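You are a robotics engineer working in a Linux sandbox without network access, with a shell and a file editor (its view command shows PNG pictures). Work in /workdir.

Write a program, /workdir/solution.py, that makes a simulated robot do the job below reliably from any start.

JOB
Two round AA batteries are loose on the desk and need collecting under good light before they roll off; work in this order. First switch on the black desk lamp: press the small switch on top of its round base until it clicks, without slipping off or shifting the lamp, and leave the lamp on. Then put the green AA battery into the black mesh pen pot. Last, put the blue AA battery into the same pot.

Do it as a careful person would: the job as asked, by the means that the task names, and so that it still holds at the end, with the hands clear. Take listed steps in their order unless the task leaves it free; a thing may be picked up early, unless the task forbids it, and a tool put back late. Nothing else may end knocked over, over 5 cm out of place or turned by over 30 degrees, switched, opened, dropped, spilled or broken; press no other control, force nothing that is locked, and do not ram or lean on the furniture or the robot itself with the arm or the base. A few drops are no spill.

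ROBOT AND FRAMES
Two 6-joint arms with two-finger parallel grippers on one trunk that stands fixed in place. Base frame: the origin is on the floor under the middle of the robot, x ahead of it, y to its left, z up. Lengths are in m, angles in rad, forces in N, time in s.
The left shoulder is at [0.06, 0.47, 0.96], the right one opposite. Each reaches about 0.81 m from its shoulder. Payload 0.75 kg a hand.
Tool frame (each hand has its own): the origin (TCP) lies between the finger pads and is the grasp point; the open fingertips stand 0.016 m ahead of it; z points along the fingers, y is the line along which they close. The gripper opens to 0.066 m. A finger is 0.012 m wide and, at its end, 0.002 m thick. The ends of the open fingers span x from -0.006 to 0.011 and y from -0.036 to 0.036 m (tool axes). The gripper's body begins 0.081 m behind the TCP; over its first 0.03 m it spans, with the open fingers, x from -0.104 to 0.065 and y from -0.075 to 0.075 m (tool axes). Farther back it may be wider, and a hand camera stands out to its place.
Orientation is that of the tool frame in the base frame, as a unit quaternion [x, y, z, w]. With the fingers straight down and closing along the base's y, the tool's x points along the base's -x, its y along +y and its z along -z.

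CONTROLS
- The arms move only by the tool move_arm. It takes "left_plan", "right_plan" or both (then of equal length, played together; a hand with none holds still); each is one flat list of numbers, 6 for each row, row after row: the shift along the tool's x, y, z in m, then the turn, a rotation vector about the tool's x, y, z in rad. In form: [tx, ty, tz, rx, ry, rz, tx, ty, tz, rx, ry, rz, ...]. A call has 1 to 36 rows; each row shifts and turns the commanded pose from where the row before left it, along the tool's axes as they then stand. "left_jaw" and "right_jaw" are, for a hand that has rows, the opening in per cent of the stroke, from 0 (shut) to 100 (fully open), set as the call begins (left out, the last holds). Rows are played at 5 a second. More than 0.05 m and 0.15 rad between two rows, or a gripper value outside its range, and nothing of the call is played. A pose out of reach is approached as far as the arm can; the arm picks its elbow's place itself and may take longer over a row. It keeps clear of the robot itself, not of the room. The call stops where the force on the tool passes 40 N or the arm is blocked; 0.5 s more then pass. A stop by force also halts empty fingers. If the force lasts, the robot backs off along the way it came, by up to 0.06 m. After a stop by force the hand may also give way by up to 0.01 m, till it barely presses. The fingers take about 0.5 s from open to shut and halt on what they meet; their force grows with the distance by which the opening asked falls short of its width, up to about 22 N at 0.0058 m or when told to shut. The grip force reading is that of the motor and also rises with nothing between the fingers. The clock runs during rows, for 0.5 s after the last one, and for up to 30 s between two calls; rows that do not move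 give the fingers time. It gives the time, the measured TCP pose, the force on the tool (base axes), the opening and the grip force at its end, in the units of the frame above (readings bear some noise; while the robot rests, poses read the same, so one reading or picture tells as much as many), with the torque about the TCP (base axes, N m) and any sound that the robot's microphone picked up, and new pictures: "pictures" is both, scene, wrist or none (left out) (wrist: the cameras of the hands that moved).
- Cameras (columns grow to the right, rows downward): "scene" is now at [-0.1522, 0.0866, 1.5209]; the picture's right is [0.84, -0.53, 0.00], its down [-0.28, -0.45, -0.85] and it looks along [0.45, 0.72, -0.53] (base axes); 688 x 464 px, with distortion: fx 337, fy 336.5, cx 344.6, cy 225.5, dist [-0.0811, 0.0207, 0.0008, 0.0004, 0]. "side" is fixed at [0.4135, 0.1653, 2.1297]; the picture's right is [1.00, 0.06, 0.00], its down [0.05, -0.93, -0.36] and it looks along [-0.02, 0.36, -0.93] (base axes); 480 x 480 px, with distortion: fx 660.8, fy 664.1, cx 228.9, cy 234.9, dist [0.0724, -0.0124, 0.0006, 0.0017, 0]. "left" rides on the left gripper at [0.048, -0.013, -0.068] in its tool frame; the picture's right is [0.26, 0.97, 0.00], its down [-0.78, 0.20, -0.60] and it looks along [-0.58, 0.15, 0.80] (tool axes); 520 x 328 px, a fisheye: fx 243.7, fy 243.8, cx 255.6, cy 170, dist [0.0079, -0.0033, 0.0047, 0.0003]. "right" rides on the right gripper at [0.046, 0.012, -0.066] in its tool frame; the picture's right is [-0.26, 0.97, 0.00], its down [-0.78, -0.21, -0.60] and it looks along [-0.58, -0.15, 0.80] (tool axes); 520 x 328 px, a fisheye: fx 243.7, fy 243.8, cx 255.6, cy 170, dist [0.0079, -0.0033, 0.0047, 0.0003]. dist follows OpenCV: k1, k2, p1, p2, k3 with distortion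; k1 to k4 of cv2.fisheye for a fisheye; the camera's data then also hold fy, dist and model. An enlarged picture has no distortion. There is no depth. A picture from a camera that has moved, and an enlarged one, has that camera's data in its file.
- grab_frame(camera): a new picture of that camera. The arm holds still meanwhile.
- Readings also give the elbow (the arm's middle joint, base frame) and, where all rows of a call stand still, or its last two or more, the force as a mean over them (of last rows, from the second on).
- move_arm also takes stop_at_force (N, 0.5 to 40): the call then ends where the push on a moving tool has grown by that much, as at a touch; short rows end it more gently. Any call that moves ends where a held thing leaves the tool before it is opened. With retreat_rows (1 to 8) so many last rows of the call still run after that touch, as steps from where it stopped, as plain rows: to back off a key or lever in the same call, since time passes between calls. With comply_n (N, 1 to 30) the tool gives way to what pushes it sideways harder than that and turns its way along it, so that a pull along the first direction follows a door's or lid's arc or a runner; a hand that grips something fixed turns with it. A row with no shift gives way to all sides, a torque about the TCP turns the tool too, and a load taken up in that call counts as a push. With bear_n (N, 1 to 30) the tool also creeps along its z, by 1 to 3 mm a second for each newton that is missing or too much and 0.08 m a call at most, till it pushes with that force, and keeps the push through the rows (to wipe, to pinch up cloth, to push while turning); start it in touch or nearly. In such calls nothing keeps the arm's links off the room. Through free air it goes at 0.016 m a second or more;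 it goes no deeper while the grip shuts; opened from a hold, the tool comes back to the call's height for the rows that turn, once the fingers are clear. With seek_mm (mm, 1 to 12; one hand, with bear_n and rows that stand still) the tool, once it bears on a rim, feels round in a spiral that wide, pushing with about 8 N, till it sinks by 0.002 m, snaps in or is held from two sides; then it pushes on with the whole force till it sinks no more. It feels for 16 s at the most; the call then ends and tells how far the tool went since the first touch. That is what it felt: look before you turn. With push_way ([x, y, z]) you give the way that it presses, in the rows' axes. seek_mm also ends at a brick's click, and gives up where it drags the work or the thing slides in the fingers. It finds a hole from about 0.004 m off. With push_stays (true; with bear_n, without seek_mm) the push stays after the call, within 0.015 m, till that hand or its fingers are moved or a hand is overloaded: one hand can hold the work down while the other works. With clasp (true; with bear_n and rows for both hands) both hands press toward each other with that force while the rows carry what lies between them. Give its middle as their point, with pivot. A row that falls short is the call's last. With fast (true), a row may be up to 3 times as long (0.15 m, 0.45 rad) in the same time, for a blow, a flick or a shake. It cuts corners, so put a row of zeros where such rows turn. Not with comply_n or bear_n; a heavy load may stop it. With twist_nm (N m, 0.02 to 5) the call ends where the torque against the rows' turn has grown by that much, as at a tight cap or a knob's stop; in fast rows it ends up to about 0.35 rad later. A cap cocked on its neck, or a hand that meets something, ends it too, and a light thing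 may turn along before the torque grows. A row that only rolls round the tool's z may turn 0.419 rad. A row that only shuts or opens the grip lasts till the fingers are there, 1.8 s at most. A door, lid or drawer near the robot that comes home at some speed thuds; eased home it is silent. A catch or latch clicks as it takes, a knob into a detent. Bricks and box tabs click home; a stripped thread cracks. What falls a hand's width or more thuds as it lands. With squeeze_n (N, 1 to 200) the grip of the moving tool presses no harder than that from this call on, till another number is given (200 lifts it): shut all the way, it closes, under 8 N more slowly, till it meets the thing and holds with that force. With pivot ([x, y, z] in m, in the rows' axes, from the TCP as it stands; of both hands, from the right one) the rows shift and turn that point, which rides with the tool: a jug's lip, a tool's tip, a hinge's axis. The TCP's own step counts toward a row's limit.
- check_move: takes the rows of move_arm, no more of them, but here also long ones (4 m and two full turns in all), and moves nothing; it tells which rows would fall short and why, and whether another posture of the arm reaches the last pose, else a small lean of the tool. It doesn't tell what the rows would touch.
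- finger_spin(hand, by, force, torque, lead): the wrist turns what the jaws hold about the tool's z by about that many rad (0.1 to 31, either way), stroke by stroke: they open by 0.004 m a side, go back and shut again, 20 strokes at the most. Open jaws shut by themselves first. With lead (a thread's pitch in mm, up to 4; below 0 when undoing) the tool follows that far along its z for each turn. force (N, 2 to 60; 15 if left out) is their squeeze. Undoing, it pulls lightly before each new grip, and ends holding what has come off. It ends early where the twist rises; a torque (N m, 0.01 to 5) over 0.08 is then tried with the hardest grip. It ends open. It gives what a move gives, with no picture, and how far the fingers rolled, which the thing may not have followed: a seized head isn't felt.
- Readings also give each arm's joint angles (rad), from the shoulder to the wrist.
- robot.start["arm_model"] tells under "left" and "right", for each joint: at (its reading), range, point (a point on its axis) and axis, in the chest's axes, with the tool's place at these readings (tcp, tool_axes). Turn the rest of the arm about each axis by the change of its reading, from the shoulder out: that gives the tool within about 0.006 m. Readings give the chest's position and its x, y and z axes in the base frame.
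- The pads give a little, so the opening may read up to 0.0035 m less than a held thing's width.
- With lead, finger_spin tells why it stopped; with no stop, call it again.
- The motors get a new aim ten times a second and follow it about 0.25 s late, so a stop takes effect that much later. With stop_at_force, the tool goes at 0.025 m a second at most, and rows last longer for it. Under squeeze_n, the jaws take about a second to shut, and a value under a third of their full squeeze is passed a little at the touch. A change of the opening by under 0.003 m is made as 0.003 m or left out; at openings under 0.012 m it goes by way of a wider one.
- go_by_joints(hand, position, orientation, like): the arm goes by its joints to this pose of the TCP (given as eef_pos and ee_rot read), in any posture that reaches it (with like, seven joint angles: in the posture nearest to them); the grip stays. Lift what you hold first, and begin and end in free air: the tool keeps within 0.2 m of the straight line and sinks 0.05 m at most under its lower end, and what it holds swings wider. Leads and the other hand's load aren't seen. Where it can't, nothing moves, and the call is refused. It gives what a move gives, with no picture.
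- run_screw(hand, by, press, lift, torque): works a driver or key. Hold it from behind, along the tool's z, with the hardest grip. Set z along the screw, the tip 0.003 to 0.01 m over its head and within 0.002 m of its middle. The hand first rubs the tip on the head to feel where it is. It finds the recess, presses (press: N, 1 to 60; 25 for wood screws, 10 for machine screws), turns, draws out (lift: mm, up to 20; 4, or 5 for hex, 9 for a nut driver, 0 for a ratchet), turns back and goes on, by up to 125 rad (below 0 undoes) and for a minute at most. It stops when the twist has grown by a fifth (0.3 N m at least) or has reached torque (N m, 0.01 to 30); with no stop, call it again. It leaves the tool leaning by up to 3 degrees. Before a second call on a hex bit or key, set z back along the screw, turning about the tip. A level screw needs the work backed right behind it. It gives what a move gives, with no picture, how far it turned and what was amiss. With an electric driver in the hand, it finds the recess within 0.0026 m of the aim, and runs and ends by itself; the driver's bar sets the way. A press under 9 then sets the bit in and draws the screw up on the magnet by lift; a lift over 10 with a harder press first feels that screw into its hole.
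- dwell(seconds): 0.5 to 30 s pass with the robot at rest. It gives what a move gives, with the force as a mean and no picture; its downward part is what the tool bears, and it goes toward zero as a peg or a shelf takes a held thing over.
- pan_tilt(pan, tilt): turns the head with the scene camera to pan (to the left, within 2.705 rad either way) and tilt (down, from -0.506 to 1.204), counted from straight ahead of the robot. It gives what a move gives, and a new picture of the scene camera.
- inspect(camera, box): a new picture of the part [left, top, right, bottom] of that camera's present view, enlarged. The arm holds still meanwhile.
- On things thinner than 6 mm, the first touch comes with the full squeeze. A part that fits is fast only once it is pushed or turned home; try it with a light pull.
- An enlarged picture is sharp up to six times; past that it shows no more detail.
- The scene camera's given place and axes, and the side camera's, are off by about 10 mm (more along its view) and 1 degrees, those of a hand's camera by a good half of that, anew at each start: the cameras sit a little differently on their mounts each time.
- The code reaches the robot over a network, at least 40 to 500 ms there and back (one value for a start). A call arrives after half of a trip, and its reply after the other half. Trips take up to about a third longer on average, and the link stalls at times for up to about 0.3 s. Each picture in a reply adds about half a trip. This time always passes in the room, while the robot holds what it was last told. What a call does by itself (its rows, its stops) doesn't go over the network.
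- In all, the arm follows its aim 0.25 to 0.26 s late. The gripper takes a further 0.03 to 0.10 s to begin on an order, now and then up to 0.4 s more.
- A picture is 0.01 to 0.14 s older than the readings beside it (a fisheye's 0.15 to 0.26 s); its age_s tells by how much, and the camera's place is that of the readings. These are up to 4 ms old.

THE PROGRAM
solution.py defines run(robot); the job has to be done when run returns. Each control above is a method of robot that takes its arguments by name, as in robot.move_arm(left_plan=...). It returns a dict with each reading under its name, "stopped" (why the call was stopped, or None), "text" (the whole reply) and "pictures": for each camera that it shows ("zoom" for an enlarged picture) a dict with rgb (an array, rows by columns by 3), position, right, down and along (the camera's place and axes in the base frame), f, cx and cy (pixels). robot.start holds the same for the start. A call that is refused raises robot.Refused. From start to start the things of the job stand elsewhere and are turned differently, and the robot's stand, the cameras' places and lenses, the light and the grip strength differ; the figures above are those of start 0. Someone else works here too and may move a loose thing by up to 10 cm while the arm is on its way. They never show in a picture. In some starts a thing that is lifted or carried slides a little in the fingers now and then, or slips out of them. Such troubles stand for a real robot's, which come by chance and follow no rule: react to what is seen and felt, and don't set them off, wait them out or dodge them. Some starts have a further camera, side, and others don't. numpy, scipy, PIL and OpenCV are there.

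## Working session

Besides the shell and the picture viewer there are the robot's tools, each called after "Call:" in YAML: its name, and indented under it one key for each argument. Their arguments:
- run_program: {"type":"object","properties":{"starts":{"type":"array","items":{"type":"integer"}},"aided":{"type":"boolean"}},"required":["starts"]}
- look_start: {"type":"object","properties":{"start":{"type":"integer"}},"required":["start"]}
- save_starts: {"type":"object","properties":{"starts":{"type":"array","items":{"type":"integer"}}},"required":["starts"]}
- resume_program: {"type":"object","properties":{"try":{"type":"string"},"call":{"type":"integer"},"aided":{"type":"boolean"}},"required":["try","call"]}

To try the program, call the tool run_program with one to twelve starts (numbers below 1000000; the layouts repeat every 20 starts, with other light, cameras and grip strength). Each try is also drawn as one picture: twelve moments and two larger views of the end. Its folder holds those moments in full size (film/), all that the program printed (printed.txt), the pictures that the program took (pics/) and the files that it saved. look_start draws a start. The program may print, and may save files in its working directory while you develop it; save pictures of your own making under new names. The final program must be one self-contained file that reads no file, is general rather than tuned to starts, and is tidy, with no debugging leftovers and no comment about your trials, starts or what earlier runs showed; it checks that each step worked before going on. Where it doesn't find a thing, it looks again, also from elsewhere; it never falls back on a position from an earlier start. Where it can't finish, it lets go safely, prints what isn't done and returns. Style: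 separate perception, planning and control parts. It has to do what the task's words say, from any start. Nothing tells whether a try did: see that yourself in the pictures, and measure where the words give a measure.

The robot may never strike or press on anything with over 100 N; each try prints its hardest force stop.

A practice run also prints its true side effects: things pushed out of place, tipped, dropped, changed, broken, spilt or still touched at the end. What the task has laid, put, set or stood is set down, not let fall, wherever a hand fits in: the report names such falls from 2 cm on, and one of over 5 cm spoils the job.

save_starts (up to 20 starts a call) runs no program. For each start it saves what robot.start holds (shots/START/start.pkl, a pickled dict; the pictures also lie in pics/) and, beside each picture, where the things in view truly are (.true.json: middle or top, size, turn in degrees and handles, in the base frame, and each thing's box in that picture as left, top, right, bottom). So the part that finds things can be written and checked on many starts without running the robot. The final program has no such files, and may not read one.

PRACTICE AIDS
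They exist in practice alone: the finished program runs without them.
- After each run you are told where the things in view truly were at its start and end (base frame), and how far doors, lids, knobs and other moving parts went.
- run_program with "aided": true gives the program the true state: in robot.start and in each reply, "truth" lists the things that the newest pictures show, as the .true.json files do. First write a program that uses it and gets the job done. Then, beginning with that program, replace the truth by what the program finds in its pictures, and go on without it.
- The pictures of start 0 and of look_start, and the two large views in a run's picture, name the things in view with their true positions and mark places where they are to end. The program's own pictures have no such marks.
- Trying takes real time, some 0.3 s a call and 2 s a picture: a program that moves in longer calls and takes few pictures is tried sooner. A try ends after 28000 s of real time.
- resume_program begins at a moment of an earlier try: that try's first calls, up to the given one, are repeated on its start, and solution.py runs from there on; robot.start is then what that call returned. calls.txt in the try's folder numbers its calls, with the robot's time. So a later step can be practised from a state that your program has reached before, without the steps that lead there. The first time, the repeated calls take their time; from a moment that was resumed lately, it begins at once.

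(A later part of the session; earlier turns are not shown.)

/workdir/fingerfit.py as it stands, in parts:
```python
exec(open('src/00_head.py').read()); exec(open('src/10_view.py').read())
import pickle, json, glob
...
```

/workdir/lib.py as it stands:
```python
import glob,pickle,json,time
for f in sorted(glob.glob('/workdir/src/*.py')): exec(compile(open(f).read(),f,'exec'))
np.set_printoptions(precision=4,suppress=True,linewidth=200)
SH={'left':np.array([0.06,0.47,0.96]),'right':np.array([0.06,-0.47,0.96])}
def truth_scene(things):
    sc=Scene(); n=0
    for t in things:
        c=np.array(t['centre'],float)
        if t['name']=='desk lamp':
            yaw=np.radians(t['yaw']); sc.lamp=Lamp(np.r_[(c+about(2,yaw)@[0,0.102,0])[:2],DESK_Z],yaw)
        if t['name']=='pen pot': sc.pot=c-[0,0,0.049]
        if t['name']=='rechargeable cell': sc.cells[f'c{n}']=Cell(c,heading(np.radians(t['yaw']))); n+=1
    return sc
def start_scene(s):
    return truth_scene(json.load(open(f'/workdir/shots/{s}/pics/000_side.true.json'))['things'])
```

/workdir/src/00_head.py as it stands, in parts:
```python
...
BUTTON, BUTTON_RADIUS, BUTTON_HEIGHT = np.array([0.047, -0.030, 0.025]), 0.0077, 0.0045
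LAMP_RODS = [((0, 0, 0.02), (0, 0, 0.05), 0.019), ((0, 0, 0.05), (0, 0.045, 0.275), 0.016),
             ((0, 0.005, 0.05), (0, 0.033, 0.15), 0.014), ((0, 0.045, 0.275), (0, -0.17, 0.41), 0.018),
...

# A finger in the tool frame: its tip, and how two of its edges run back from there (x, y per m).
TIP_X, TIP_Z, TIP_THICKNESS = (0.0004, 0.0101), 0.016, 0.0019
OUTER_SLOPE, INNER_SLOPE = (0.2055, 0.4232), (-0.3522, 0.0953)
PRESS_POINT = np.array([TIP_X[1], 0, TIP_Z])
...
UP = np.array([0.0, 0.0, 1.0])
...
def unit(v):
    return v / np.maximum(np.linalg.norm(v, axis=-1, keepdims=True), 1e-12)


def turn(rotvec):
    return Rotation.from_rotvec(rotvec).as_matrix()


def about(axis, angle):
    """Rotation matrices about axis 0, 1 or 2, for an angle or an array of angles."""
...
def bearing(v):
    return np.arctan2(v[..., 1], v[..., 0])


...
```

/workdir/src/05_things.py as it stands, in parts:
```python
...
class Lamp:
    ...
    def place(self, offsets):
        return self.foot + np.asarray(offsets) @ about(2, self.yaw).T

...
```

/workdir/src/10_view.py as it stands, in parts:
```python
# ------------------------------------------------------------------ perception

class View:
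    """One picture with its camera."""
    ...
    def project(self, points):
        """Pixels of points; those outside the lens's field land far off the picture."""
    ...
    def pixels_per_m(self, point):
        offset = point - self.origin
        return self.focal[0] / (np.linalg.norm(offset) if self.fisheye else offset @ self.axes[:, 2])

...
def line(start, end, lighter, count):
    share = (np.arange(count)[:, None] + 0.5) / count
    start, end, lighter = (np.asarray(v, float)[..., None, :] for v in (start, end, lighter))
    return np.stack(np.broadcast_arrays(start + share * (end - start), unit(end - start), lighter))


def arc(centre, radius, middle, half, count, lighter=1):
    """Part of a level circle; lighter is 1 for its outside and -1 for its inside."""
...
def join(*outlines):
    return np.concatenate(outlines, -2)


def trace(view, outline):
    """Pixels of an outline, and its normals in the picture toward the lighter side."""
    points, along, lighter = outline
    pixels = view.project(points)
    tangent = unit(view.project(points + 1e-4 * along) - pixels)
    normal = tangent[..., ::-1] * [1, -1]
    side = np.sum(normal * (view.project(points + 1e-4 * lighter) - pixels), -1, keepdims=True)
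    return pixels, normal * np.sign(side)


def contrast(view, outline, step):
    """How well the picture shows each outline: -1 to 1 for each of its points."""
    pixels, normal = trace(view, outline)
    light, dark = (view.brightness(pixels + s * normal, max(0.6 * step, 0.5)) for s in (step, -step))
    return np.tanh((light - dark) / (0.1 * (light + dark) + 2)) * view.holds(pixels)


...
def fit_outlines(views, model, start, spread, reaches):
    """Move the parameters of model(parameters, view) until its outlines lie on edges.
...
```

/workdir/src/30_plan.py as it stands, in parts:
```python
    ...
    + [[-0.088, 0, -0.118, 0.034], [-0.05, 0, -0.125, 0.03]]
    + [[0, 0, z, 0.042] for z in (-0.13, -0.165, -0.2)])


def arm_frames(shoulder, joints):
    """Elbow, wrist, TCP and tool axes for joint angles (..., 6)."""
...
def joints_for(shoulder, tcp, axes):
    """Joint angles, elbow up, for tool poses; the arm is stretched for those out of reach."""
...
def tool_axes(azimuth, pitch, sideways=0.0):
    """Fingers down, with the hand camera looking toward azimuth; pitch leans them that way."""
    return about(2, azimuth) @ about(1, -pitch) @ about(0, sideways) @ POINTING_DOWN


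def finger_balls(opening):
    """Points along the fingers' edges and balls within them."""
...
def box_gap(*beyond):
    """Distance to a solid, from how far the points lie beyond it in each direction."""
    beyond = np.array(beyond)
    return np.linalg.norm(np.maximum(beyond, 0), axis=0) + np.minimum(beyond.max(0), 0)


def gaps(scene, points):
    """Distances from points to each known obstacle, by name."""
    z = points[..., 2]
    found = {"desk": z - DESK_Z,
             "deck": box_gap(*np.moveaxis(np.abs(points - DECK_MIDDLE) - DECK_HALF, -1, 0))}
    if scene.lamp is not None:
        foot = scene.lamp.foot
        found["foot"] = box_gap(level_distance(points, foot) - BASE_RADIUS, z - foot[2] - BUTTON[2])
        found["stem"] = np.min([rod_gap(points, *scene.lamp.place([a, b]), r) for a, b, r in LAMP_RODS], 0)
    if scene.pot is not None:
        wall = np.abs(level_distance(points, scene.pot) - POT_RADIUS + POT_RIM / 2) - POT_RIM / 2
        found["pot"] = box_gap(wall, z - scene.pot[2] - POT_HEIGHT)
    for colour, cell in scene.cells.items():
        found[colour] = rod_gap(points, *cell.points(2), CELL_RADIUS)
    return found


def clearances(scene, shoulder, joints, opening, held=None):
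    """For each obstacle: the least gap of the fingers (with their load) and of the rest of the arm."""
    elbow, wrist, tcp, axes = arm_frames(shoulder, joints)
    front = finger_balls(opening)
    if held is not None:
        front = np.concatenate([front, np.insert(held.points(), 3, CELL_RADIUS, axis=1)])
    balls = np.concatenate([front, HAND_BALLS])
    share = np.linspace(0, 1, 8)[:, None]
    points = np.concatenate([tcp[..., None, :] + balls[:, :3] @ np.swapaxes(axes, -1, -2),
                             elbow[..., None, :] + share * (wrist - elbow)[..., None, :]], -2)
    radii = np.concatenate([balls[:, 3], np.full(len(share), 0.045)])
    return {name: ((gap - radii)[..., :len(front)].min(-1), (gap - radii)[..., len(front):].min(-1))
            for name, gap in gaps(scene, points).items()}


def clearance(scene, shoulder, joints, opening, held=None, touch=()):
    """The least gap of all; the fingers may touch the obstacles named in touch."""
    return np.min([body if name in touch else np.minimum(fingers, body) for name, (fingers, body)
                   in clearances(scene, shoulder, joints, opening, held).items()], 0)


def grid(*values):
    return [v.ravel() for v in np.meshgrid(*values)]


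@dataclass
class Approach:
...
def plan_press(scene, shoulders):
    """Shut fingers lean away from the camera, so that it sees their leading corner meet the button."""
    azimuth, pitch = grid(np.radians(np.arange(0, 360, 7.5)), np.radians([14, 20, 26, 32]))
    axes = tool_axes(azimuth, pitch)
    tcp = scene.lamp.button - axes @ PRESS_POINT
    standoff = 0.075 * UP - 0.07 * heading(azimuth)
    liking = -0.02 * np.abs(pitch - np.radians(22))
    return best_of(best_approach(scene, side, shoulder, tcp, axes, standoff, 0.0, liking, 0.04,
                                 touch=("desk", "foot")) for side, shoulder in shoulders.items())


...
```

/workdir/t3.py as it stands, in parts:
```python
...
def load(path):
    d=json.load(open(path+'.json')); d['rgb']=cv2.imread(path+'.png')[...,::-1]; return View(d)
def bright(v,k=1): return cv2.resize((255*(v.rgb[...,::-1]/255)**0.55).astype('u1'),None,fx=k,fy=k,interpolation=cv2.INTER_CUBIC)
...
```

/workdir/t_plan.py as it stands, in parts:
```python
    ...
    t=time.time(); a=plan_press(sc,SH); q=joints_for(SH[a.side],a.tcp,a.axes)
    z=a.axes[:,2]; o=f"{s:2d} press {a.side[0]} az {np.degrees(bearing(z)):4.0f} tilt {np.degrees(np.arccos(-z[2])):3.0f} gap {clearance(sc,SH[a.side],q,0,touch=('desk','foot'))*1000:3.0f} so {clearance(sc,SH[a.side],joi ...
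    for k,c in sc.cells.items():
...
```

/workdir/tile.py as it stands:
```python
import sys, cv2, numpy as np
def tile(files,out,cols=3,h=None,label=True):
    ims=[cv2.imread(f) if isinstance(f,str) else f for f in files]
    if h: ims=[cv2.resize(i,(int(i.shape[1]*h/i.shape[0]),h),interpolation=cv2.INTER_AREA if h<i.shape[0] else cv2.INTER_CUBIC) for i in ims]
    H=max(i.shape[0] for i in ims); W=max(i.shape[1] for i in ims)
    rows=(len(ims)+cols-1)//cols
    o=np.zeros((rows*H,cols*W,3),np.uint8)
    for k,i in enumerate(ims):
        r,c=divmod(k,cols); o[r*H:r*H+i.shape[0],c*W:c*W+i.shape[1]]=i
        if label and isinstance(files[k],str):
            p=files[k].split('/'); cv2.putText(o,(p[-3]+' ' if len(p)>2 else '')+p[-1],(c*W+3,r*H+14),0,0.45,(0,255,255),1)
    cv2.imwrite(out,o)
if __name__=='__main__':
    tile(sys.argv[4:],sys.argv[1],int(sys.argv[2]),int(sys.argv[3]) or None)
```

View /workdir/t.png

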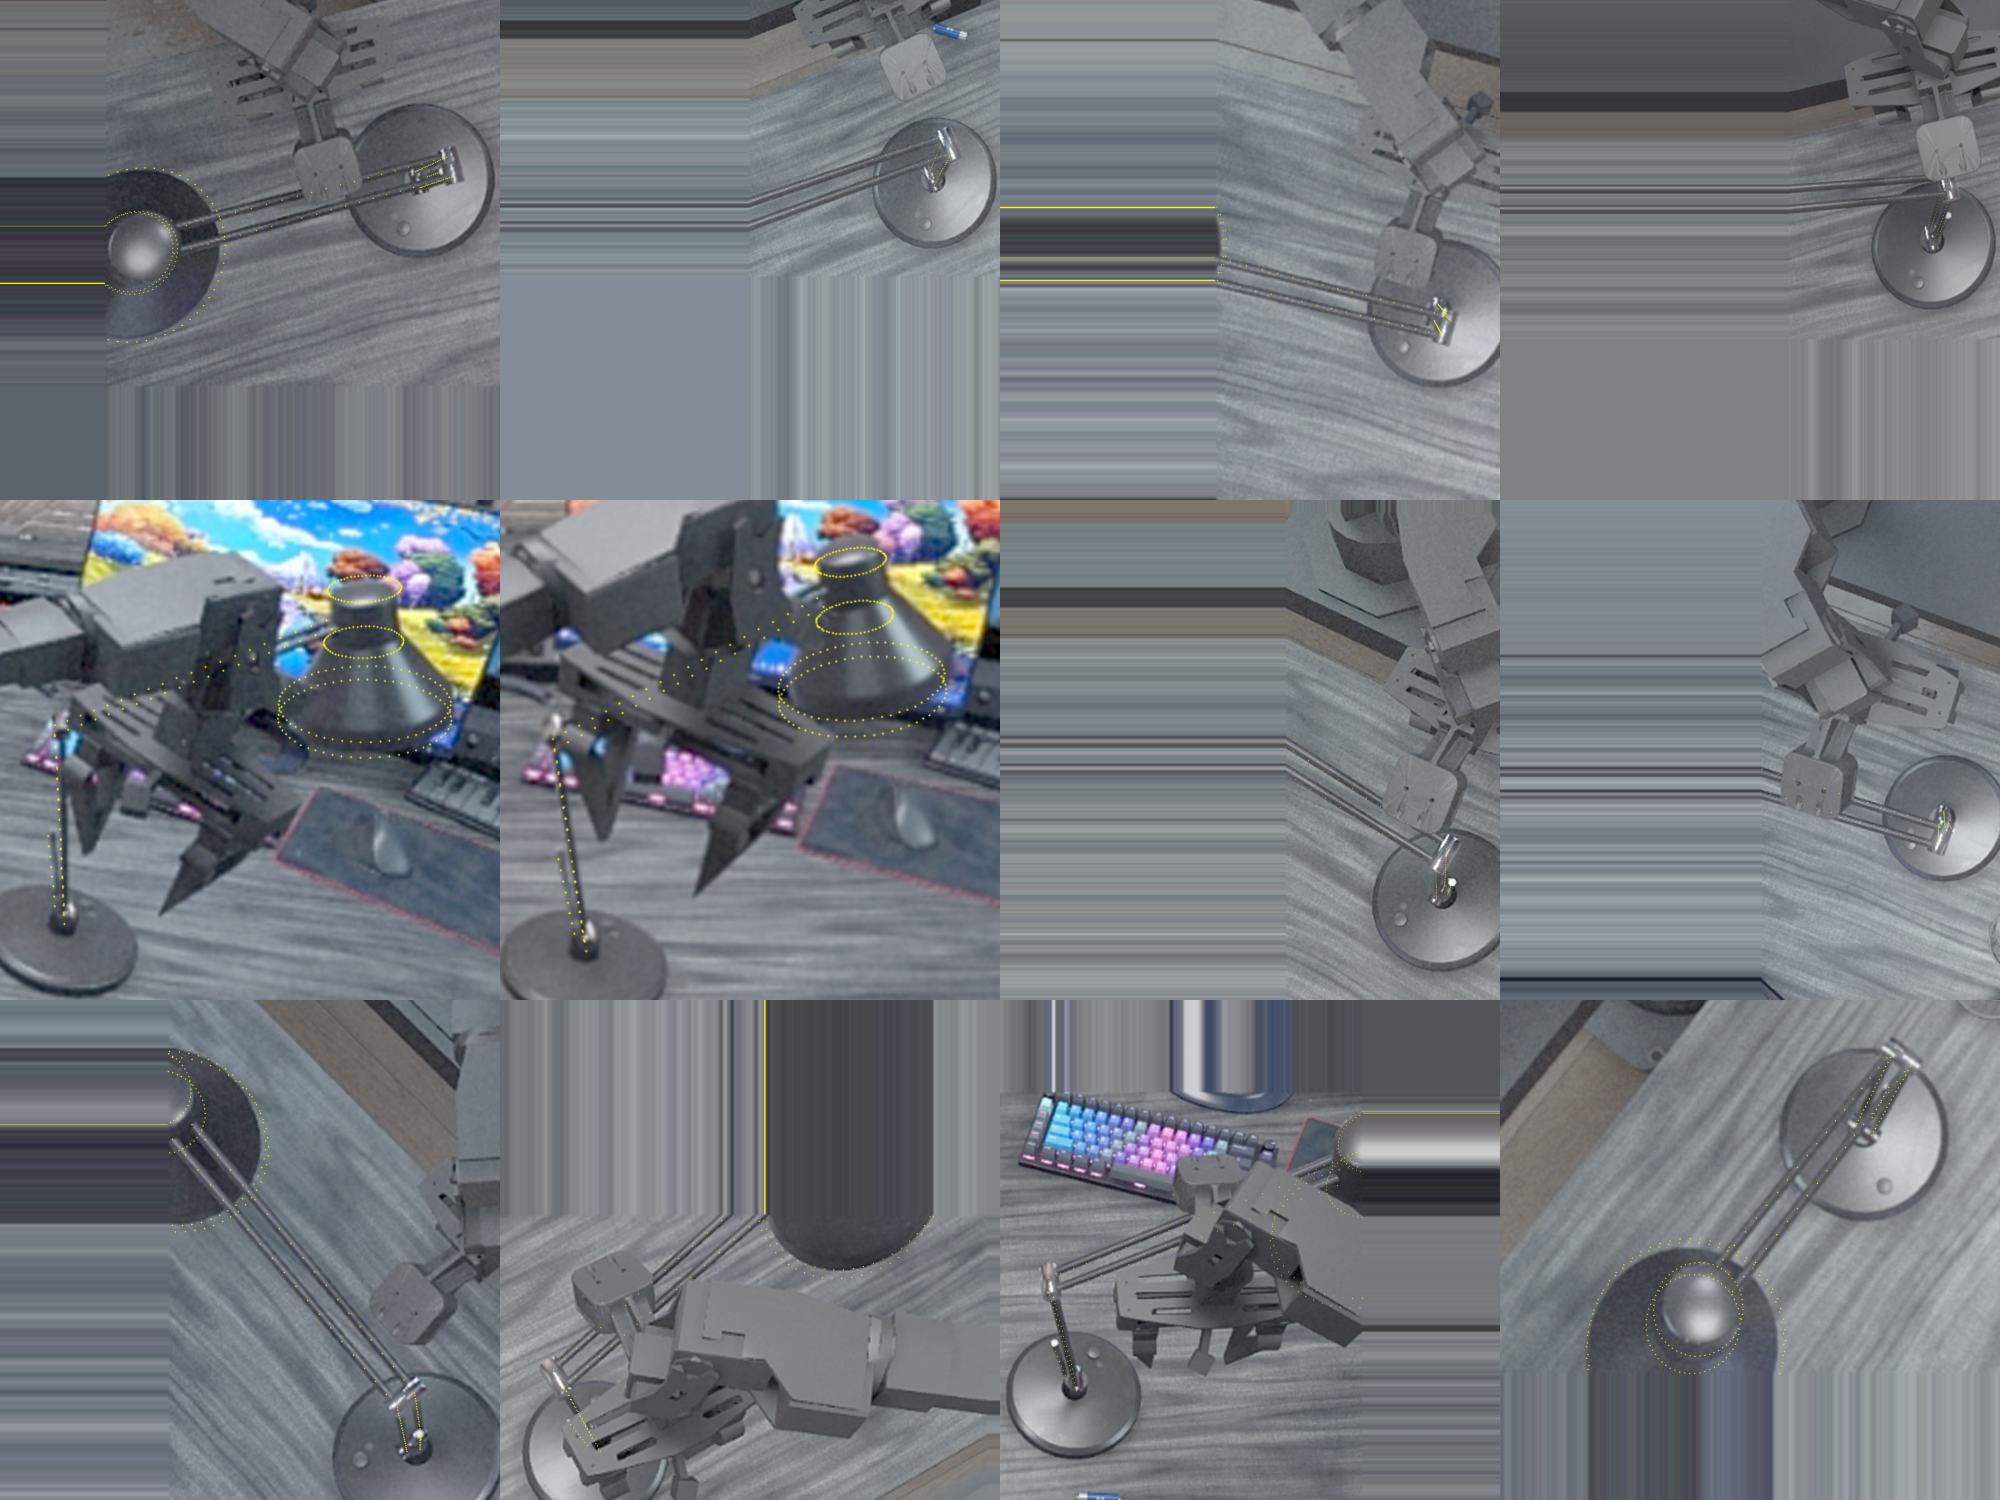

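```bash
cd /workdir; python3 - <<'E'
s=open('src/00_head.py').read()
a=s.index('LAMP_RODS'); b=s.index('# A finger in')
s=s[:a]+'''STEM_FOOT, STEM_KNEE, STEM_END = np.array([[0, 0, 0.045], [0, 0.045, 0.275], [0, -0.17, 0.41]])
STEM_SPREAD, STEM_RADIUS = np.array([0.009, 0, 0]), 0.0035
LAMP_RODS = [((0, 0, 0.02), (0, 0, 0.04), 0.017), ((0, 0.012, 0.06), (0, 0.033, 0.15), 0.007),
             (STEM_FOOT + STEM_SPREAD, STEM_KNEE + STEM_SPREAD, STEM_RADIUS),
             (STEM_FOOT - STEM_SPREAD, STEM_KNEE - STEM_SPREAD, STEM_RADIUS), (STEM_KNEE, STEM_END, 0.014)]
SHADE_MOUTH, SHADE_TOP = np.array([[0, -0.222, 0.325], [0, -0.188, 0.452]])
SHADE_PROFILE = (0, 0.015, 0.075, 0.13), (0.07, 0.069, 0.031, 0.028)

'''+s[b:]
open('src/00_head.py','w').write(s)
s=open('src/30_plan.py').read()
s=s.replace("""    + [[0, 0, z, 0.042] for z in (-0.13, -0.165, -0.2)])
""","""    + [[0, 0, z, 0.036] for z in (-0.125, -0.15, -0.175, -0.2)])
FOREARM_RADII = np.array([0.05, 0.045, 0.036, 0.028, 0.028, 0.028, 0.03, 0.032, 0.034, 0.034])
""")
s=s.replace("""np.linspace(0, 1, 8)[:, None]""","np.linspace(0, 1, len(FOREARM_RADII))[:, None]").replace("np.full(len(share), 0.045)","FOREARM_RADII")
s=s.replace("""for a, b, r in LAMP_RODS], 0)
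""","""for a, b, r in LAMP_RODS], 0)
        found["shade"] = shade_gap(points, *scene.lamp.place([SHADE_MOUTH, SHADE_TOP]))
""")
s=s.replace('''def gaps(scene''','''def shade_gap(points, mouth, top):
    height = (points - mouth) @ unit(top - mouth)
    radius = np.linalg.norm(np.cross(points - mouth, unit(top - mouth)), axis=-1)
    return box_gap(0.85 * (radius - np.interp(height, *SHADE_PROFILE)), -height, height - SHADE_PROFILE[0][-1])


def gaps(scene''')
s=s.replace("""    azimuth, pitch = grid(np.radians(np.arange(0, 360, 7.5)), np.radians([14, 20, 26, 32]))
    axes = tool_axes(azimuth, pitch)
""","""    azimuth, pitch, sideways = map(np.radians, grid(range(0, 360, 10), range(14, 39, 6), range(-24, 25, 6)))
    axes = tool_axes(azimuth, pitch, sideways)
""").replace("liking = -0.02 * np.abs(pitch - np.radians(22))","liking = 0.03 * axes[:, 2, 2] ** 2")
open('src/30_plan.py','w').write(s)
s=open('t_plan.py').read()
s=s.replace("""gap {clearance(sc,SH[a.side],q,0,touch=('desk','foot'))*1000:3.0f}""","""cam {np.degrees(bearing(-a.axes[:,0])):4.0f} sw {np.degrees(np.arcsin(a.axes[2,1])):3.0f} gap {[round(g*1000) for k in ('stem','shade') for g in clearances(sc,SH[a.side],q,0)[k]]}""")
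open('t_plan.py','w').write(s)
E
python3 t_plan.py
```

```text
(array([-0.0741,  0.47  ,  1.2349]), array([0.1512, 0.47  , 1.4329]), array([0.2181, 0.47  , 1.2447]), array([[-0.9422,  0.    ,  0.335 ],
       [ 0.    ,  1.    ,  0.    ],
       [-0.335 ,  0.    , -0.9422]]))
 0 press l az   90 tilt  39 cam   50 sw  20 gap [23, 20, 210, 75] so  37 room 0.11 | w 42 p -18 s   0 gap  67 rel t  25 low  41 mid  56 gap  5 | w 42 p -18 s   0 gap  49 rel t  25 low  41 mid  56 gap  5 0.8s
 1 press r az   50 tilt  39 cam   10 sw  20 gap [25, 24, 209, 23] so  26 room 0.03 | w 42 p -18 s   0 gap  44 rel t  25 low  41 mid  56 gap  5 | w 42 p -24 s  -5 gap  43 rel t  25 low  37 mid  53 gap  5 0.8s
 2 press r az   50 tilt  39 cam   10 sw  20 gap [25, 24, 209, 23] so  26 room 0.03 | w 42 p -12 s   0 gap  26 rel t  18 low  47 mid  58 gap  6 | w 42 p -18 s   0 gap  52 rel t  25 low  41 mid  56 gap  5 0.8s
 3 press r az   50 tilt  39 cam   10 sw  20 gap [25, 24, 209, 23] so  26 room 0.03 | w 42 p -24 s  -5 gap  11 rel t  25 low  37 mid  53 gap  5 | w 42 p -12 s  10 gap  24 rel t  25 low  48 mid  61 gap  7 0.7s
 4 press r az   50 tilt  39 cam   10 sw  20 gap [25, 24, 209, 23] so  26 room 0.03 | w 42 p -18 s   0 gap  67 rel t  40 low  52 mid  70 gap  7 | w 42 p -24 s   0 gap  53 rel t  40 low  50 mid  69 gap  6 0.7s
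 5 press r az   50 tilt  39 cam   10 sw  20 gap [25, 24, 209, 23] so  26 room 0.03 | w 42 p -18 s   0 gap  50 rel t  25 low  41 mid  56 gap  5 | w 42 p -18 s   0 gap  67 rel t  25 low  41 mid  56 gap  5 0.7s
 6 press r az   51 tilt  28 cam  -10 sw  23 gap [28, 11, 207, 6] so  20 room 0.15 | w 42 p  -0 s   0 gap  29 rel t  25 low  58 mid  67 gap  7 | w 42 p -12 s  -5 gap  25 rel t  18 low  45 mid  56 gap  6 0.7s
 7 press r az   53 tilt  23 cam   -0 sw  17 gap [27, 4, 208, 3] so  24 room 0.25 | w 42 p -18 s   0 gap  44 rel t  25 low  41 mid  56 gap  5 | w 42 p  -6 s   0 gap  36 rel t  18 low  50 mid  59 gap  6 0.8s
 8 press r az   53 tilt  23 cam   -0 sw  17 gap [27, 4, 208, 3] so  24 room 0.25 | w 42 p -18 s   0 gap  36 rel t  25 low  41 mid  56 gap  5 | w 42 p  -0 s   0 gap  26 rel t  25 low  58 mid  67 gap  7 0.7s
 9 press r az   48 tilt  41 cam   20 sw  14 gap [24, 23, 211, 19] so  29 room 0.04 | w 42 p  12 s   5 gap  25 rel t  40 low  61 mid  71 gap  6 | w 42 p  -6 s   0 gap  27 rel t  18 low  50 mid  59 gap  6 0.7s
10 press r az   44 tilt  27 cam   -0 sw  17 gap [24, 3, 208, 8] so  31 room 0.15 | w 42 p  24 s   0 gap  27 rel t  10 low  49 mid  54 gap  3 | w 42 p  -6 s   0 gap  34 rel t  18 low  50 mid  59 gap  6 0.6s
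11 press r az   44 tilt  27 cam   -0 sw  17 gap [24, 3, 208, 8] so  31 room 0.15 | w 42 p -18 s -14 gap  26 rel t  18 low  39 mid  51 gap  6 | w 42 p -18 s   0 gap  48 rel t  25 low  41 mid  56 gap  5 0.8s
12 press r az   53 tilt  23 cam   -0 sw  17 gap [27, 4, 208, 3] so  24 room 0.25 | w 42 p  18 s   0 gap  35 rel t  40 low  65 mid  73 gap  6 | w 33 p  30 s   0 gap   9 rel t  18 low  57 mid  62 gap  5 0.4s
13 press r az   53 tilt  23 cam   -0 sw  17 gap [27, 4, 208, 3] so  24 room 0.25 | w 42 p -18 s   0 gap  32 rel t  25 low  49 mid  64 gap  7 | w 42 p   6 s   0 gap  23 rel t  40 low  61 mid  73 gap  6 0.6s
14 press r az   53 tilt  23 cam   -0 sw  17 gap [27, 4, 208, 3] so  24 room 0.25 | w 42 p  -0 s   0 gap  26 rel t  25 low  58 mid  67 gap  7 | w 42 p -18 s   0 gap  56 rel t  25 low  41 mid  56 gap  5 0.8s
15 press r az   50 tilt  39 cam   10 sw  20 gap [25, 24, 209, 23] so  26 room 0.03 | w 42 p -18 s   0 gap  42 rel t  25 low  41 mid  56 gap  5 | w 42 p  12 s   0 gap  37 rel t  40 low  63 mid  73 gap  6 0.6s
16 press r az   42 tilt  31 cam  -10 sw  22 gap [25, 8, 207, 11] so  25 room 0.10 | w 42 p -18 s   0 gap  29 rel t  25 low  41 mid  56 gap  5 | w 42 p  -6 s  -5 gap  18 rel t  25 low  53 mid  64 gap  7 0.7s
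17 press r az   50 tilt  39 cam   10 sw  20 gap [25, 24, 209, 23] so  26 room 0.03 | w 42 p -12 s   0 gap  33 rel t  25 low  52 mid  65 gap  8 | w 42 p  -6 s  15 gap  26 rel t  25 low  49 mid  60 gap  7 0.6s
18 press r az   50 tilt  39 cam   10 sw  20 gap [25, 24, 209, 23] so  26 room 0.03 | w 42 p -18 s   0 gap  58 rel t  25 low  41 mid  56 gap  5 | w 42 p -18 s   0 gap  48 rel t  25 low  41 mid  56 gap  5 0.8s
19 press r az   53 tilt  23 cam   -0 sw  17 gap [27, 4, 208, 3] so  24 room 0.25 | w 42 p -12 s   5 gap  27 rel t  18 low  45 mid  56 gap  6 | w 42 p -24 s   0 gap  30 rel t  25 low  39 mid  55 gap  5 0.8s
```

```bash
cd /workdir; cat > t5.py <<'E'
from lib import *
for s in range(20): print(s,start_scene(s).lamp.foot[:2],end='; ')
print()
az,tilt,roll=map(np.radians,grid(range(-20,130,5),range(10,71,5),range(-180,180,10)))
A=about(2,az)@about(1,-tilt)@POINTING_DOWN@about(2,roll)
for s in (7,10,6,1,0):
    sc=start_scene(s); side='left' if s==0 else 'right'; S=SH[side]
    tips=np.array([[x,0,TIP_Z] for x in TIP_X]); corner=tips[(A[:,2,0]<0).astype(int)]
    p=sc.lamp.button-np.einsum('nij,nj->ni',A,corner); q=joints_for(S,p,A)
    g=clearance(sc,S,q,0,touch=('desk','foot')); ok=(q[:,2]>0.62)&(q[:,1]<1.19)&(np.abs(q[:,5])<2.95)
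    print('layout',s)
    for t in range(15,71,5):
        o=f'tilt {t}'
        for m in (ok&(q[:,4]>0.25)&(np.abs(q[:,3])<2.0),ok):
            m=m&(np.abs(np.degrees(tilt)-t)<1)
            if not m.any(): o+=' '*50; continue
            i=np.flatnonzero(m)[g[m].argmax()]; o+=f" | gap {g[i]*1000:3.0f} az {np.degrees(az[i]):4.0f} roll {np.degrees(roll[i]):4.0f} wrist {q[i,3]:5.2f} {q[i,4]:5.2f} {q[i,5]:5.2f}"
        print(o)
E
python3 t5.py
```

```text
0 [0.5779 0.5821]; 1 [ 0.47  -0.147]; 2 [ 0.47  -0.147]; 3 [ 0.47  -0.147]; 4 [ 0.47  -0.147]; 5 [ 0.47  -0.147]; 6 [ 0.4214 -0.1011]; 7 [ 0.42  -0.147]; 8 [ 0.42  -0.147]; 9 [ 0.42  -0.197]; 10 [ 0.42  -0.097]; 11 [ 0.42  -0.097]; 12 [ 0.42  -0.147]; 13 [ 0.42  -0.147]; 14 [ 0.42  -0.147]; 15 [ 0.47  -0.147]; 16 [ 0.42  -0.047]; 17 [ 0.47  -0.147]; 18 [ 0.47  -0.147]; 19 [ 0.42  -0.147]; 
layout 7
tilt 15 | gap  13 az   50 roll -100 wrist  0.12  0.65 -2.11 | gap  13 az   50 roll -100 wrist  0.12  0.65 -2.11
tilt 20 | gap  15 az   45 roll -100 wrist  0.13  0.50 -2.04 | gap  15 az   45 roll -100 wrist  0.13  0.50 -2.04
tilt 25 | gap  16 az   35 roll -100 wrist -0.02  0.35 -1.71 | gap  16 az   35 roll -100 wrist -0.02  0.35 -1.71
tilt 30 | gap  17 az   50 roll  -90 wrist  0.58  0.27 -2.39 | gap  17 az   45 roll  -90 wrist  0.41  0.23 -2.13
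tilt 35 | gap  13 az   55 roll  -80 wrist  1.13  0.26 -2.86 | gap  21 az   45 roll  -90 wrist  1.04  0.12 -2.76
tilt 40 | gap  16 az   55 roll  -90 wrist  1.69  0.28  2.67 | gap  25 az   40 roll -100 wrist  2.53  0.11  1.93
tilt 45 | gap  15 az   55 roll  -30 wrist  1.98  0.35 -2.86 | gap  28 az   40 roll   70 wrist  2.75  0.25 -1.63
tilt 50 | gap   8 az   60 roll   10 wrist  1.99  0.50 -2.29 | gap  26 az   45 roll   80 wrist  2.62  0.42 -1.43
tilt 55 | gap   7 az   70 roll  -80 wrist  1.89  0.70  2.33 | gap  21 az   50 roll -130 wrist  2.56  0.58  1.15
tilt 60 | gap   6 az   70 roll  -90 wrist  1.98  0.81  2.04 | gap  18 az   60 roll  -50 wrist  2.29  0.74  2.62
tilt 65 | gap  -0 az   70 roll   20 wrist  2.00  0.90 -2.35 | gap   9 az   65 roll  -50 wrist  2.19  0.89  2.61
tilt 70 | gap  -1 az  125 roll   50 wrist  1.08  1.65 -1.38 | gap  -1 az  125 roll   50 wrist  1.08  1.65 -1.38
layout 10
tilt 15 | gap  11 az   40 roll -110 wrist -0.00  0.71 -1.92 | gap  11 az   40 roll -110 wrist -0.00  0.71 -1.92
tilt 20 | gap  13 az   40 roll -100 wrist -0.00  0.56 -1.74 | gap  13 az   40 roll -100 wrist -0.00  0.56 -1.74
tilt 25 | gap  16 az   35 roll -100 wrist -0.11  0.42 -1.54 | gap  16 az   35 roll -100 wrist -0.11  0.42 -1.54
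tilt 30 | gap  17 az   45 roll  -90 wrist  0.15  0.27 -1.79 | gap  17 az   45 roll  -90 wrist  0.15  0.27 -1.79
tilt 35 | gap  14 az   25 roll -100 wrist -0.88  0.25 -0.60 | gap  21 az   45 roll  -90 wrist  0.38  0.13 -2.02
tilt 40 | gap  13 az   20 roll -100 wrist -1.39  0.30  0.01 | gap  25 az   40 roll -100 wrist -3.05  0.03  1.31
tilt 45 | gap  17 az   55 roll  -30 wrist  1.98  0.26 -2.76 | gap  28 az   40 roll   70 wrist  3.05  0.17 -1.84
tilt 50 | gap  13 az   65 roll  -90 wrist  1.97  0.48  2.29 | gap  27 az   50 roll -100 wrist  2.58  0.36  1.77
tilt 55 | gap  12 az   70 roll  -90 wrist  1.96  0.63  2.20 | gap  21 az   60 roll  -70 wrist  2.31  0.54  2.38
tilt 60 | gap   9 az  125 roll   90 wrist  1.00  1.52 -0.56 | gap  19 az   60 roll  -50 wrist  2.40  0.66  2.63
tilt 65 | gap   9 az  125 roll   50 wrist  1.07  1.56 -1.28 | gap   9 az   60 roll  -50 wrist  2.47  0.79  2.55
tilt 70 | gap  -1 az   80 roll  -50 wrist  1.91  1.01  2.75 | gap  -1 az   70 roll  -50 wrist  2.20  0.95  2.62
layout 6
tilt 15 | gap  12 az   50 roll -100 wrist  0.08  0.72 -2.00 | gap  12 az   50 roll -100 wrist  0.08  0.72 -2.00
tilt 20 | gap  16 az   45 roll -100 wrist  0.07  0.57 -1.90 | gap  16 az   45 roll -100 wrist  0.07  0.57 -1.90
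tilt 25 | gap  16 az   40 roll -100 wrist  0.00  0.42 -1.75 | gap  16 az   40 roll -100 wrist  0.00  0.42 -1.75
tilt 30 | gap  19 az   50 roll  -80 wrist  0.34  0.30 -1.90 | gap  19 az   50 roll  -80 wrist  0.34  0.30 -1.90
tilt 35 | gap  12 az   55 roll -100 wrist  0.88  0.25 -2.89 | gap  22 az   50 roll  -90 wrist  0.73  0.18 -2.46
tilt 40 | gap  16 az   60 roll  -90 wrist  1.43  0.29  2.93 | gap  27 az   45 roll -100 wrist  1.83  0.08  2.61
tilt 45 | gap  22 az   60 roll  -90 wrist  1.86  0.34  2.49 | gap  29 az   45 roll   80 wrist  2.54  0.19 -1.26
tilt 50 | gap  18 az   65 roll  -90 wrist  1.95  0.49  2.30 | gap  26 az   50 roll -100 wrist  2.56  0.36  1.79
tilt 55 | gap  18 az   70 roll  -90 wrist  1.95  0.64  2.20 | gap  21 az   60 roll  -40 wrist  2.27  0.53  2.94
tilt 60 | gap  14 az   70 roll   10 wrist  2.00  0.72 -2.39 | gap  19 az   65 roll  -50 wrist  2.21  0.69  2.72
tilt 65 | gap   9 az  125 roll   50 wrist  1.06  1.57 -1.27 | gap   9 az  125 roll   50 wrist  1.06  1.57 -1.27
tilt 70 | gap  -1 az   75 roll   50 wrist  1.99  0.97 -1.80 | gap  -1 az   75 roll   50 wrist  1.99  0.97 -1.80
layout 1
tilt 15 | gap  16 az   50 roll -100 wrist  0.12  0.76 -2.16 | gap  16 az   50 roll -100 wrist  0.12  0.76 -2.16
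tilt 20 | gap  16 az   45 roll -100 wrist  0.15  0.61 -2.10 | gap  16 az   45 roll -100 wrist  0.15  0.61 -2.10
tilt 25 | gap  18 az   55 roll  -80 wrist  0.37  0.53 -2.13 | gap  18 az   55 roll  -80 wrist  0.37  0.53 -2.13
tilt 30 | gap  20 az   50 roll  -80 wrist  0.49  0.37 -2.17 | gap  20 az   50 roll  -80 wrist  0.49  0.37 -2.17
tilt 35 | gap  24 az   50 roll -100 wrist  0.84  0.29 -2.89 | gap  24 az   50 roll -100 wrist  0.84  0.29 -2.89
tilt 40 | gap  28 az   50 roll -100 wrist  1.35  0.26  2.88 | gap  29 az   45 roll   70 wrist  1.33  0.20 -0.34
tilt 45 | gap  29 az   50 roll   90 wrist  1.79  0.31 -0.55 | gap  32 az   45 roll   80 wrist  1.99  0.25 -0.84
tilt 50 | gap  30 az  125 roll   90 wrist  0.81  1.59 -0.46 | gap  30 az  125 roll   90 wrist  0.81  1.59 -0.46
tilt 55 | gap  26 az  125 roll   40 wrist  0.88  1.63 -1.35 | gap  26 az  125 roll   40 wrist  0.88  1.63 -1.35
tilt 60 | gap  19 az  120 roll   50 wrist  0.98  1.58 -1.20 | gap  19 az  120 roll   50 wrist  0.98  1.58 -1.20
tilt 65 | gap   9 az   65 roll   50 wrist  1.99  0.84 -1.73 | gap   9 az   65 roll   50 wrist  1.99  0.84 -1.73
tilt 70 | gap  -1 az   75 roll  -50 wrist  1.84  1.01  2.82 | gap  -1 az   60 roll  -50 wrist  2.27  0.92  2.61
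layout 0
tilt 15 | gap  16 az   95 roll -100 wrist  0.27  1.34  2.94 | gap  16 az   95 roll -100 wrist  0.27  1.34  2.94
tilt 20 | gap  15 az   95 roll   70 wrist  0.35  1.41 -0.40 | gap  15 az   95 roll   70 wrist  0.35  1.41 -0.40
tilt 25 | gap  19 az  100 roll -180 wrist  0.44  1.44  1.38 | gap  19 az  100 roll -180 wrist  0.44  1.44  1.38
tilt 30 | gap  25 az  100 roll -180 wrist  0.52  1.47  1.35 | gap  25 az  100 roll -180 wrist  0.52  1.47  1.35
tilt 35 | gap  25 az   95 roll -180 wrist  0.62  1.40  1.34 | gap  25 az   95 roll -180 wrist  0.62  1.40  1.34
tilt 40 | gap  29 az   90 roll   70 wrist  0.72  1.36 -0.56 | gap  29 az   90 roll   70 wrist  0.72  1.36 -0.56
tilt 45 | gap  32 az   90 roll   80 wrist  0.80  1.38 -0.43 | gap  32 az   90 roll   80 wrist  0.80  1.38 -0.43
tilt 50 | gap  26 az   90 roll   80 wrist  0.88  1.41 -0.47 | gap  26 az   90 roll   80 wrist  0.88  1.41 -0.47
tilt 55 | gap  21 az   90 roll -130 wrist  0.97  1.41  2.06 | gap  21 az   90 roll -130 wrist  0.97  1.41  2.06
tilt 60 | gap  10 az   80 roll -120 wrist  1.15  1.25  2.13 | gap  10 az   80 roll -120 wrist  1.15  1.25  2.13
tilt 65 | gap   3 az   90 roll  -50 wrist  1.13  1.48 -2.91 | gap   3 az   90 roll  -50 wrist  1.13  1.48 -2.91
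tilt 70 | gap  -5 az   85 roll  -10 wrist  1.25  1.43 -2.26 | gap  -5 az   85 roll  -10 wrist  1.25  1.43 -2.26
```

```bash
cd /workdir; cat > t6.py <<'E'
from lib import *
def detail(sc,S,q):
    e,w,p,A=arm_frames(S,q); B=np.concatenate([finger_balls(0),HAND_BALLS]); P=np.concatenate([p+B[:,:3]@A.T,e+np.linspace(0,1,10)[:,None]*(w-e)]); r=np.r_[B[:,3],FOREARM_RADII]
    G=gaps(sc,P); o=''
    for k in('stem','shade'):
        g=G[k]-r; o+=' '+k
        for i in [j for j in g.argsort() if j>=60][:3]: o+=f" {g[i]*1000:3.0f}{(B[i,:3]*1000).round().astype(int).tolist() if i<len(B) else 'f%d'%(i-len(B))!s:16s}"
    return o
sc=start_scene(10); S=SH['right']
for az,t,ro in [(35,25,-100),(45,30,-90),(45,28,-70),(45,28,-110),(45,28,-130),(45,28,-180),(45,28,80),(45,28,40),(45,35,-90),(40,45,-100),(40,45,70),(45,45,0),(50,50,-40),(50,50,-100)]:
    A=about(2,np.radians(az))@about(1,-np.radians(t))@POINTING_DOWN@about(2,np.radians(ro)); q=joints_for(S,sc.lamp.button-A@PRESS_POINT,A)
    print(az,t,ro,q[3:].round(2),detail(sc,S,q))
E
python3 t6.py; python3 - <<'E'
import cv2,numpy as np,sys
sys.path.insert(0,'/workdir')
from tile import tile
g=lambda f,b:cv2.resize((255*(cv2.imread('/workdir/'+f)[b[1]:b[3],b[0]:b[2]]/255)**0.45).astype('u1'),None,fx=3,fy=3,interpolation=cv2.INTER_CUBIC)
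tile([g('shots/3/pics/000_scene.png',(130,30,350,230)),g('shots/3/pics/000_scene.png',(390,50,610,250)),g('shots/0/pics/000_scene.png',(380,130,600,330))],'/workdir/t.png',3)
E
```

```text
35 25 -100 [-0.13  0.42 -1.5 ]  stem   6[-12, -58, -94]   14[-12, -30, -94]   20[-50, 0, -125]   shade  28f5                28f6                35f4              
45 30 -90 [ 0.15  0.27 -1.79]  stem  17[-12, -58, -94]   27[-12, -30, -94]   29[-88, 0, -118]   shade  20f5                21f6                28f4              
45 28 -70 [ 0.12  0.34 -1.4 ]  stem  -3[-88, 0, -118]    15[-50, 0, -125]    32[-12, -30, -94]  shade  18f5                19f6                26f4              
45 28 -110 [ 0.12  0.32 -2.11]  stem   3[-12, -58, -94]   21[12, -58, -94]    24[-12, -30, -94]  shade  19f5                20f6                27f4              
45 28 -130 [ 0.14  0.31 -2.48]  stem   2[-12, -58, -94]    7[12, -58, -94]    26[-12, -30, -94]  shade  19f5                20f6                26f4              
45 28 -180 [0.17 0.31 2.89]  stem  19[12, -58, -94]    25[54, -13, -78]    34[12, -30, -94]   shade  14f5                16f6                23f4              
45 28 80 [0.18 0.35 1.12]  stem  16[54, 13, -78]     26[12, 58, -94]     34[54, -13, -78]   shade   6f5                 9f6                15f4              
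45 28 40 [0.16 0.36 0.45]  stem   6[12, 58, -94]      9[-12, 58, -94]    30[12, 30, -94]    shade   8f5                 9f6                16f4              
45 35 -90 [ 0.38  0.13 -2.02]  stem  22[-12, -58, -94]   33[-12, -30, -94]   37[-88, 0, -118]   shade  24f5                26f6                31f4              
40 45 -100 [-3.03  0.18  1.31]  stem  25[-12, -58, -94]   37[-12, -30, -94]   41[12, -58, -94]   shade  41f5                42f4                48f6              
40 45 70 [ 3.05  0.17 -1.84]  stem  31[54, 13, -78]     32[12, 58, -94]     42[54, -13, -78]   shade  30f5                32f4                38f6              
45 45 0 [ 2.6   0.16 -2.69]  stem  30[-12, 58, -94]    40[-88, 0, -118]    42[-12, 30, -94]   shade  26f5                29f4                33f6              
50 50 -40 [2.58 0.33 2.83]  stem  23[-88, 0, -118]    54[-50, 0, -125]    59[-12, 30, -94]   shade  28f4                30f5                39f3              
50 50 -100 [2.64 0.36 1.72]  stem  40[-12, -58, -94]   53[-12, -30, -94]   54[12, -58, -94]   shade  31f4                35f5                40f3              
```

View /workdir/t.png

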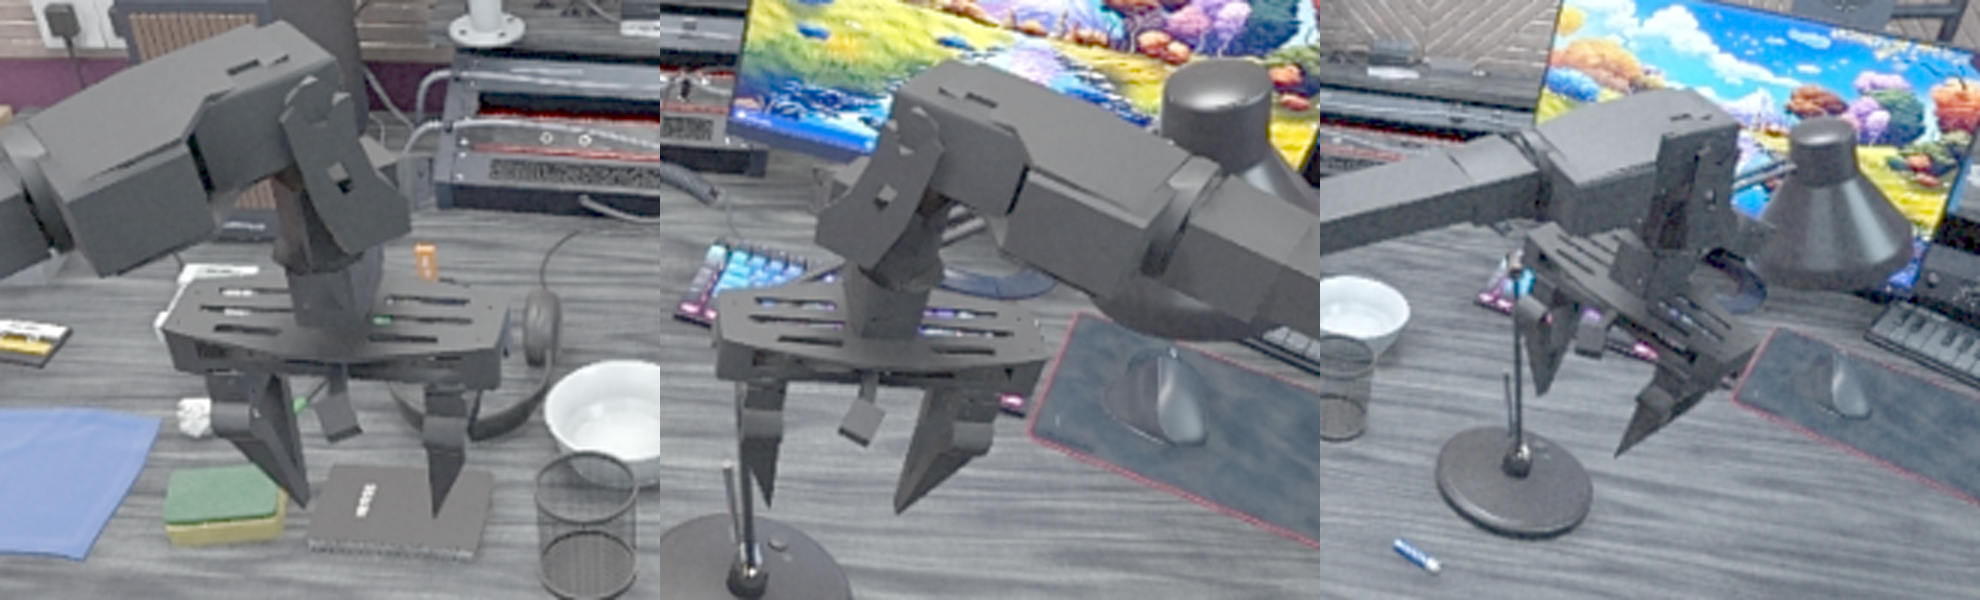

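```bash
cd /workdir; cat > src/12_hand.py <<'E'
def finger_outline(opening):
    """The fingers' edges that the hand camera sees against the desk, in the tool frame."""
    parts, inside = [], opening / 2 - 0.0003
    for side in (1, -1):
        mirror = np.array([1, side, 1])
        corner, edge = mirror * [TIP_X[1], inside + TIP_THICKNESS, TIP_Z], mirror * [*OUTER_SLOPE, -1]
        parts.append(line(corner + 0.001 * edge, corner + 0.04 * edge, [0, side, 0.3], 16))
        if opening > 0.04:
            heel, edge = mirror * [TIP_X[0], inside, TIP_Z], mirror * [*INNER_SLOPE, -1]
            parts.append(line(heel, heel + 0.03 * edge, [0, -side, 0], 12))
            parts.append(line(heel + [0.0087, 0, 0], heel + [0.001, 0, 0], [0, -side, 0], 6))
    return join(*parts)


def fit_mount(pictures, origin, axes):
    """The hand camera's true place and axes in the tool frame, from {opening: picture}."""
    openings = {View(picture, origin, axes): opening for opening, picture in pictures.items()}

    def model(error, view):
        outline = finger_outline(openings[view])
        outline[0] -= origin + error[:3]
        outline = outline @ turn(error[3:])
        outline[0] += origin
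        return outline

    shifts = np.column_stack(grid(*[np.arange(-0.0135, 0.014, 0.0015)] * 3))
    score = sum(contrast(view, shifted(finger_outline(opening), -shifts), 2.5).mean(-1)
                for view, opening in openings.items())
    error, share = fit_outlines(list(openings), model, [*shifts[score.argmax()], 0, 0, 0],
                                [0.004, 0.004, 0.006, 0.007, 0.007, 0.007], [5, 3, 2])
    return origin + error[:3], turn(error[3:]) @ axes, share


E
python3 - <<'E'
s=open('/workdir/src/10_view.py').read()
s=s.replace('''def trace(view''','''def shifted(outline, shifts):
    return np.stack(np.broadcast_arrays(outline[0] + shifts[..., None, :], outline[1], outline[2]))


def trace(view''')
open('/workdir/src/10_view.py','w').write(s)
s=open('/workdir/src/30_plan.py').read()
g='''def grid(*values):
    return [v.ravel() for v in np.meshgrid(*values)]


'''
open('/workdir/src/30_plan.py','w').write(s.replace(g,''))
s=open('/workdir/src/00_head.py').read()
a=s.index('# ------------------------------------------------------------------ perception') if '- perception' in s else len(s)
open('/workdir/src/00_head.py','w').write(s[:a].rstrip('\n')+'\n\n\n'+g)
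E
head -3 src/10_view.py; cat > t7.py <<'E'
from lib import *
from t3 import bright,tile
L=pickle.load(open('runs/007_start1/log.pkl','rb')); st=pickle.load(open('shots/1/start.pkl','rb'))
h='right'; R=Rotation.from_quat(st[h+'_ee_rot']).as_matrix(); v=View(st['pictures'][h]); o,A=R.T@(v.origin-st[h+'_eef_pos']),R.T@v.axes
shots=[(e[0],e[1],e[2]['pictures']) for e in L if e[0] in 'fz' and (h in e[2]['pictures'] or 'zoom' in e[2]['pictures'])]
o,A,sh=fit_mount({0.066:st['pictures'][h],0.0:[p[h] for t,s,p in shots if t=='f'][1]},o,A); print(o,sh)
B=np.array([0.517,-0.177,0.785]); ims=[]
for t,s,p in shots[:9]:
    if t!='z': continue
    R=Rotation.from_quat(s[h+'_ee_rot']).as_matrix(); P=np.array(s[h+'_eef_pos']); v=View(p['zoom'],P+R@o,R@A)
    def m(x,v):
        c=x[:3]; az=bearing(v.origin-c)
        return join(arc(c-x[3]*UP,BUTTON_RADIUS,az,1.35,24),arc(c-0.0003*UP,BUTTON_RADIUS+x[4],az,1.3,24,-1),arc(c,BUTTON_RADIUS+x[5],az+np.pi,1.3,16,-1))
    sh=np.column_stack(grid(np.arange(-.025,.025,.0005),np.arange(-.025,.025,.0005),[0])); ppm=v.pixels_per_m(B)
    sc=contrast(v,shifted(m(np.r_[B,0.004,0,0],v),sh),0.0008*ppm).mean(-1); c=B+sh[sc.argmax()]
    x,s_=fit_outlines([v],m,np.r_[c,0.004,0,0],[.01,.01,.01,.001,.0005,.0005],np.array([1.5,1,0.6,0.4])*1e-3*ppm+1)
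    print(round(ppm),sc.max().round(2),(x-np.r_[B,0,0,0])*1000,s_,'tip',(P+R@PRESS_POINT-B)*1000)
    im=bright(v,2)
    for u in (v.project(m(x,v)[0])+.5)*2: cv2.circle(im,tuple(u.astype(int)),1,(0,255,255),-1)
    u=(v.project(x[:3])+.5)*2; n=int(0.03*ppm*2); ims.append(cv2.resize(cv2.getRectSubPix(im,(n,n),tuple(u)),(400,400),interpolation=cv2.INTER_CUBIC))
tile(ims,'t.png',5)
E
python3 t7.py
```

```text
# ------------------------------------------------------------------ perception

class View:
[ 0.0477  0.009  -0.0585] 0.71
2565 0.9 [  0.1363 -11.7367   0.9449   4.7784  -0.2063   0.0103] 0.875 tip [-54.5251 -53.9121  56.6143]
5247 0.84 [-0.0992 -8.1348 -1.9363  4.5507 -0.4548 -0.1934] 0.609375 tip [-5.7231 -4.8599 36.2309]
10056 0.83 [ 4.3095 -8.7007 -4.5398  5.3977 -0.1162  0.5192] 0.40625 tip [-4.245  -3.9598 11.9173]
13246 0.33 [18.6287 20.9649 -1.171   3.1861 -0.7548  0.497 ] 0.296875 tip [-4.245  -3.9598 11.9173]
11775 0.59 [ 5.7532 -9.7315 -4.332   5.3516 -0.0465 -0.4256] 0.390625 tip [-2.1748 -3.1052 -5.7027]
```

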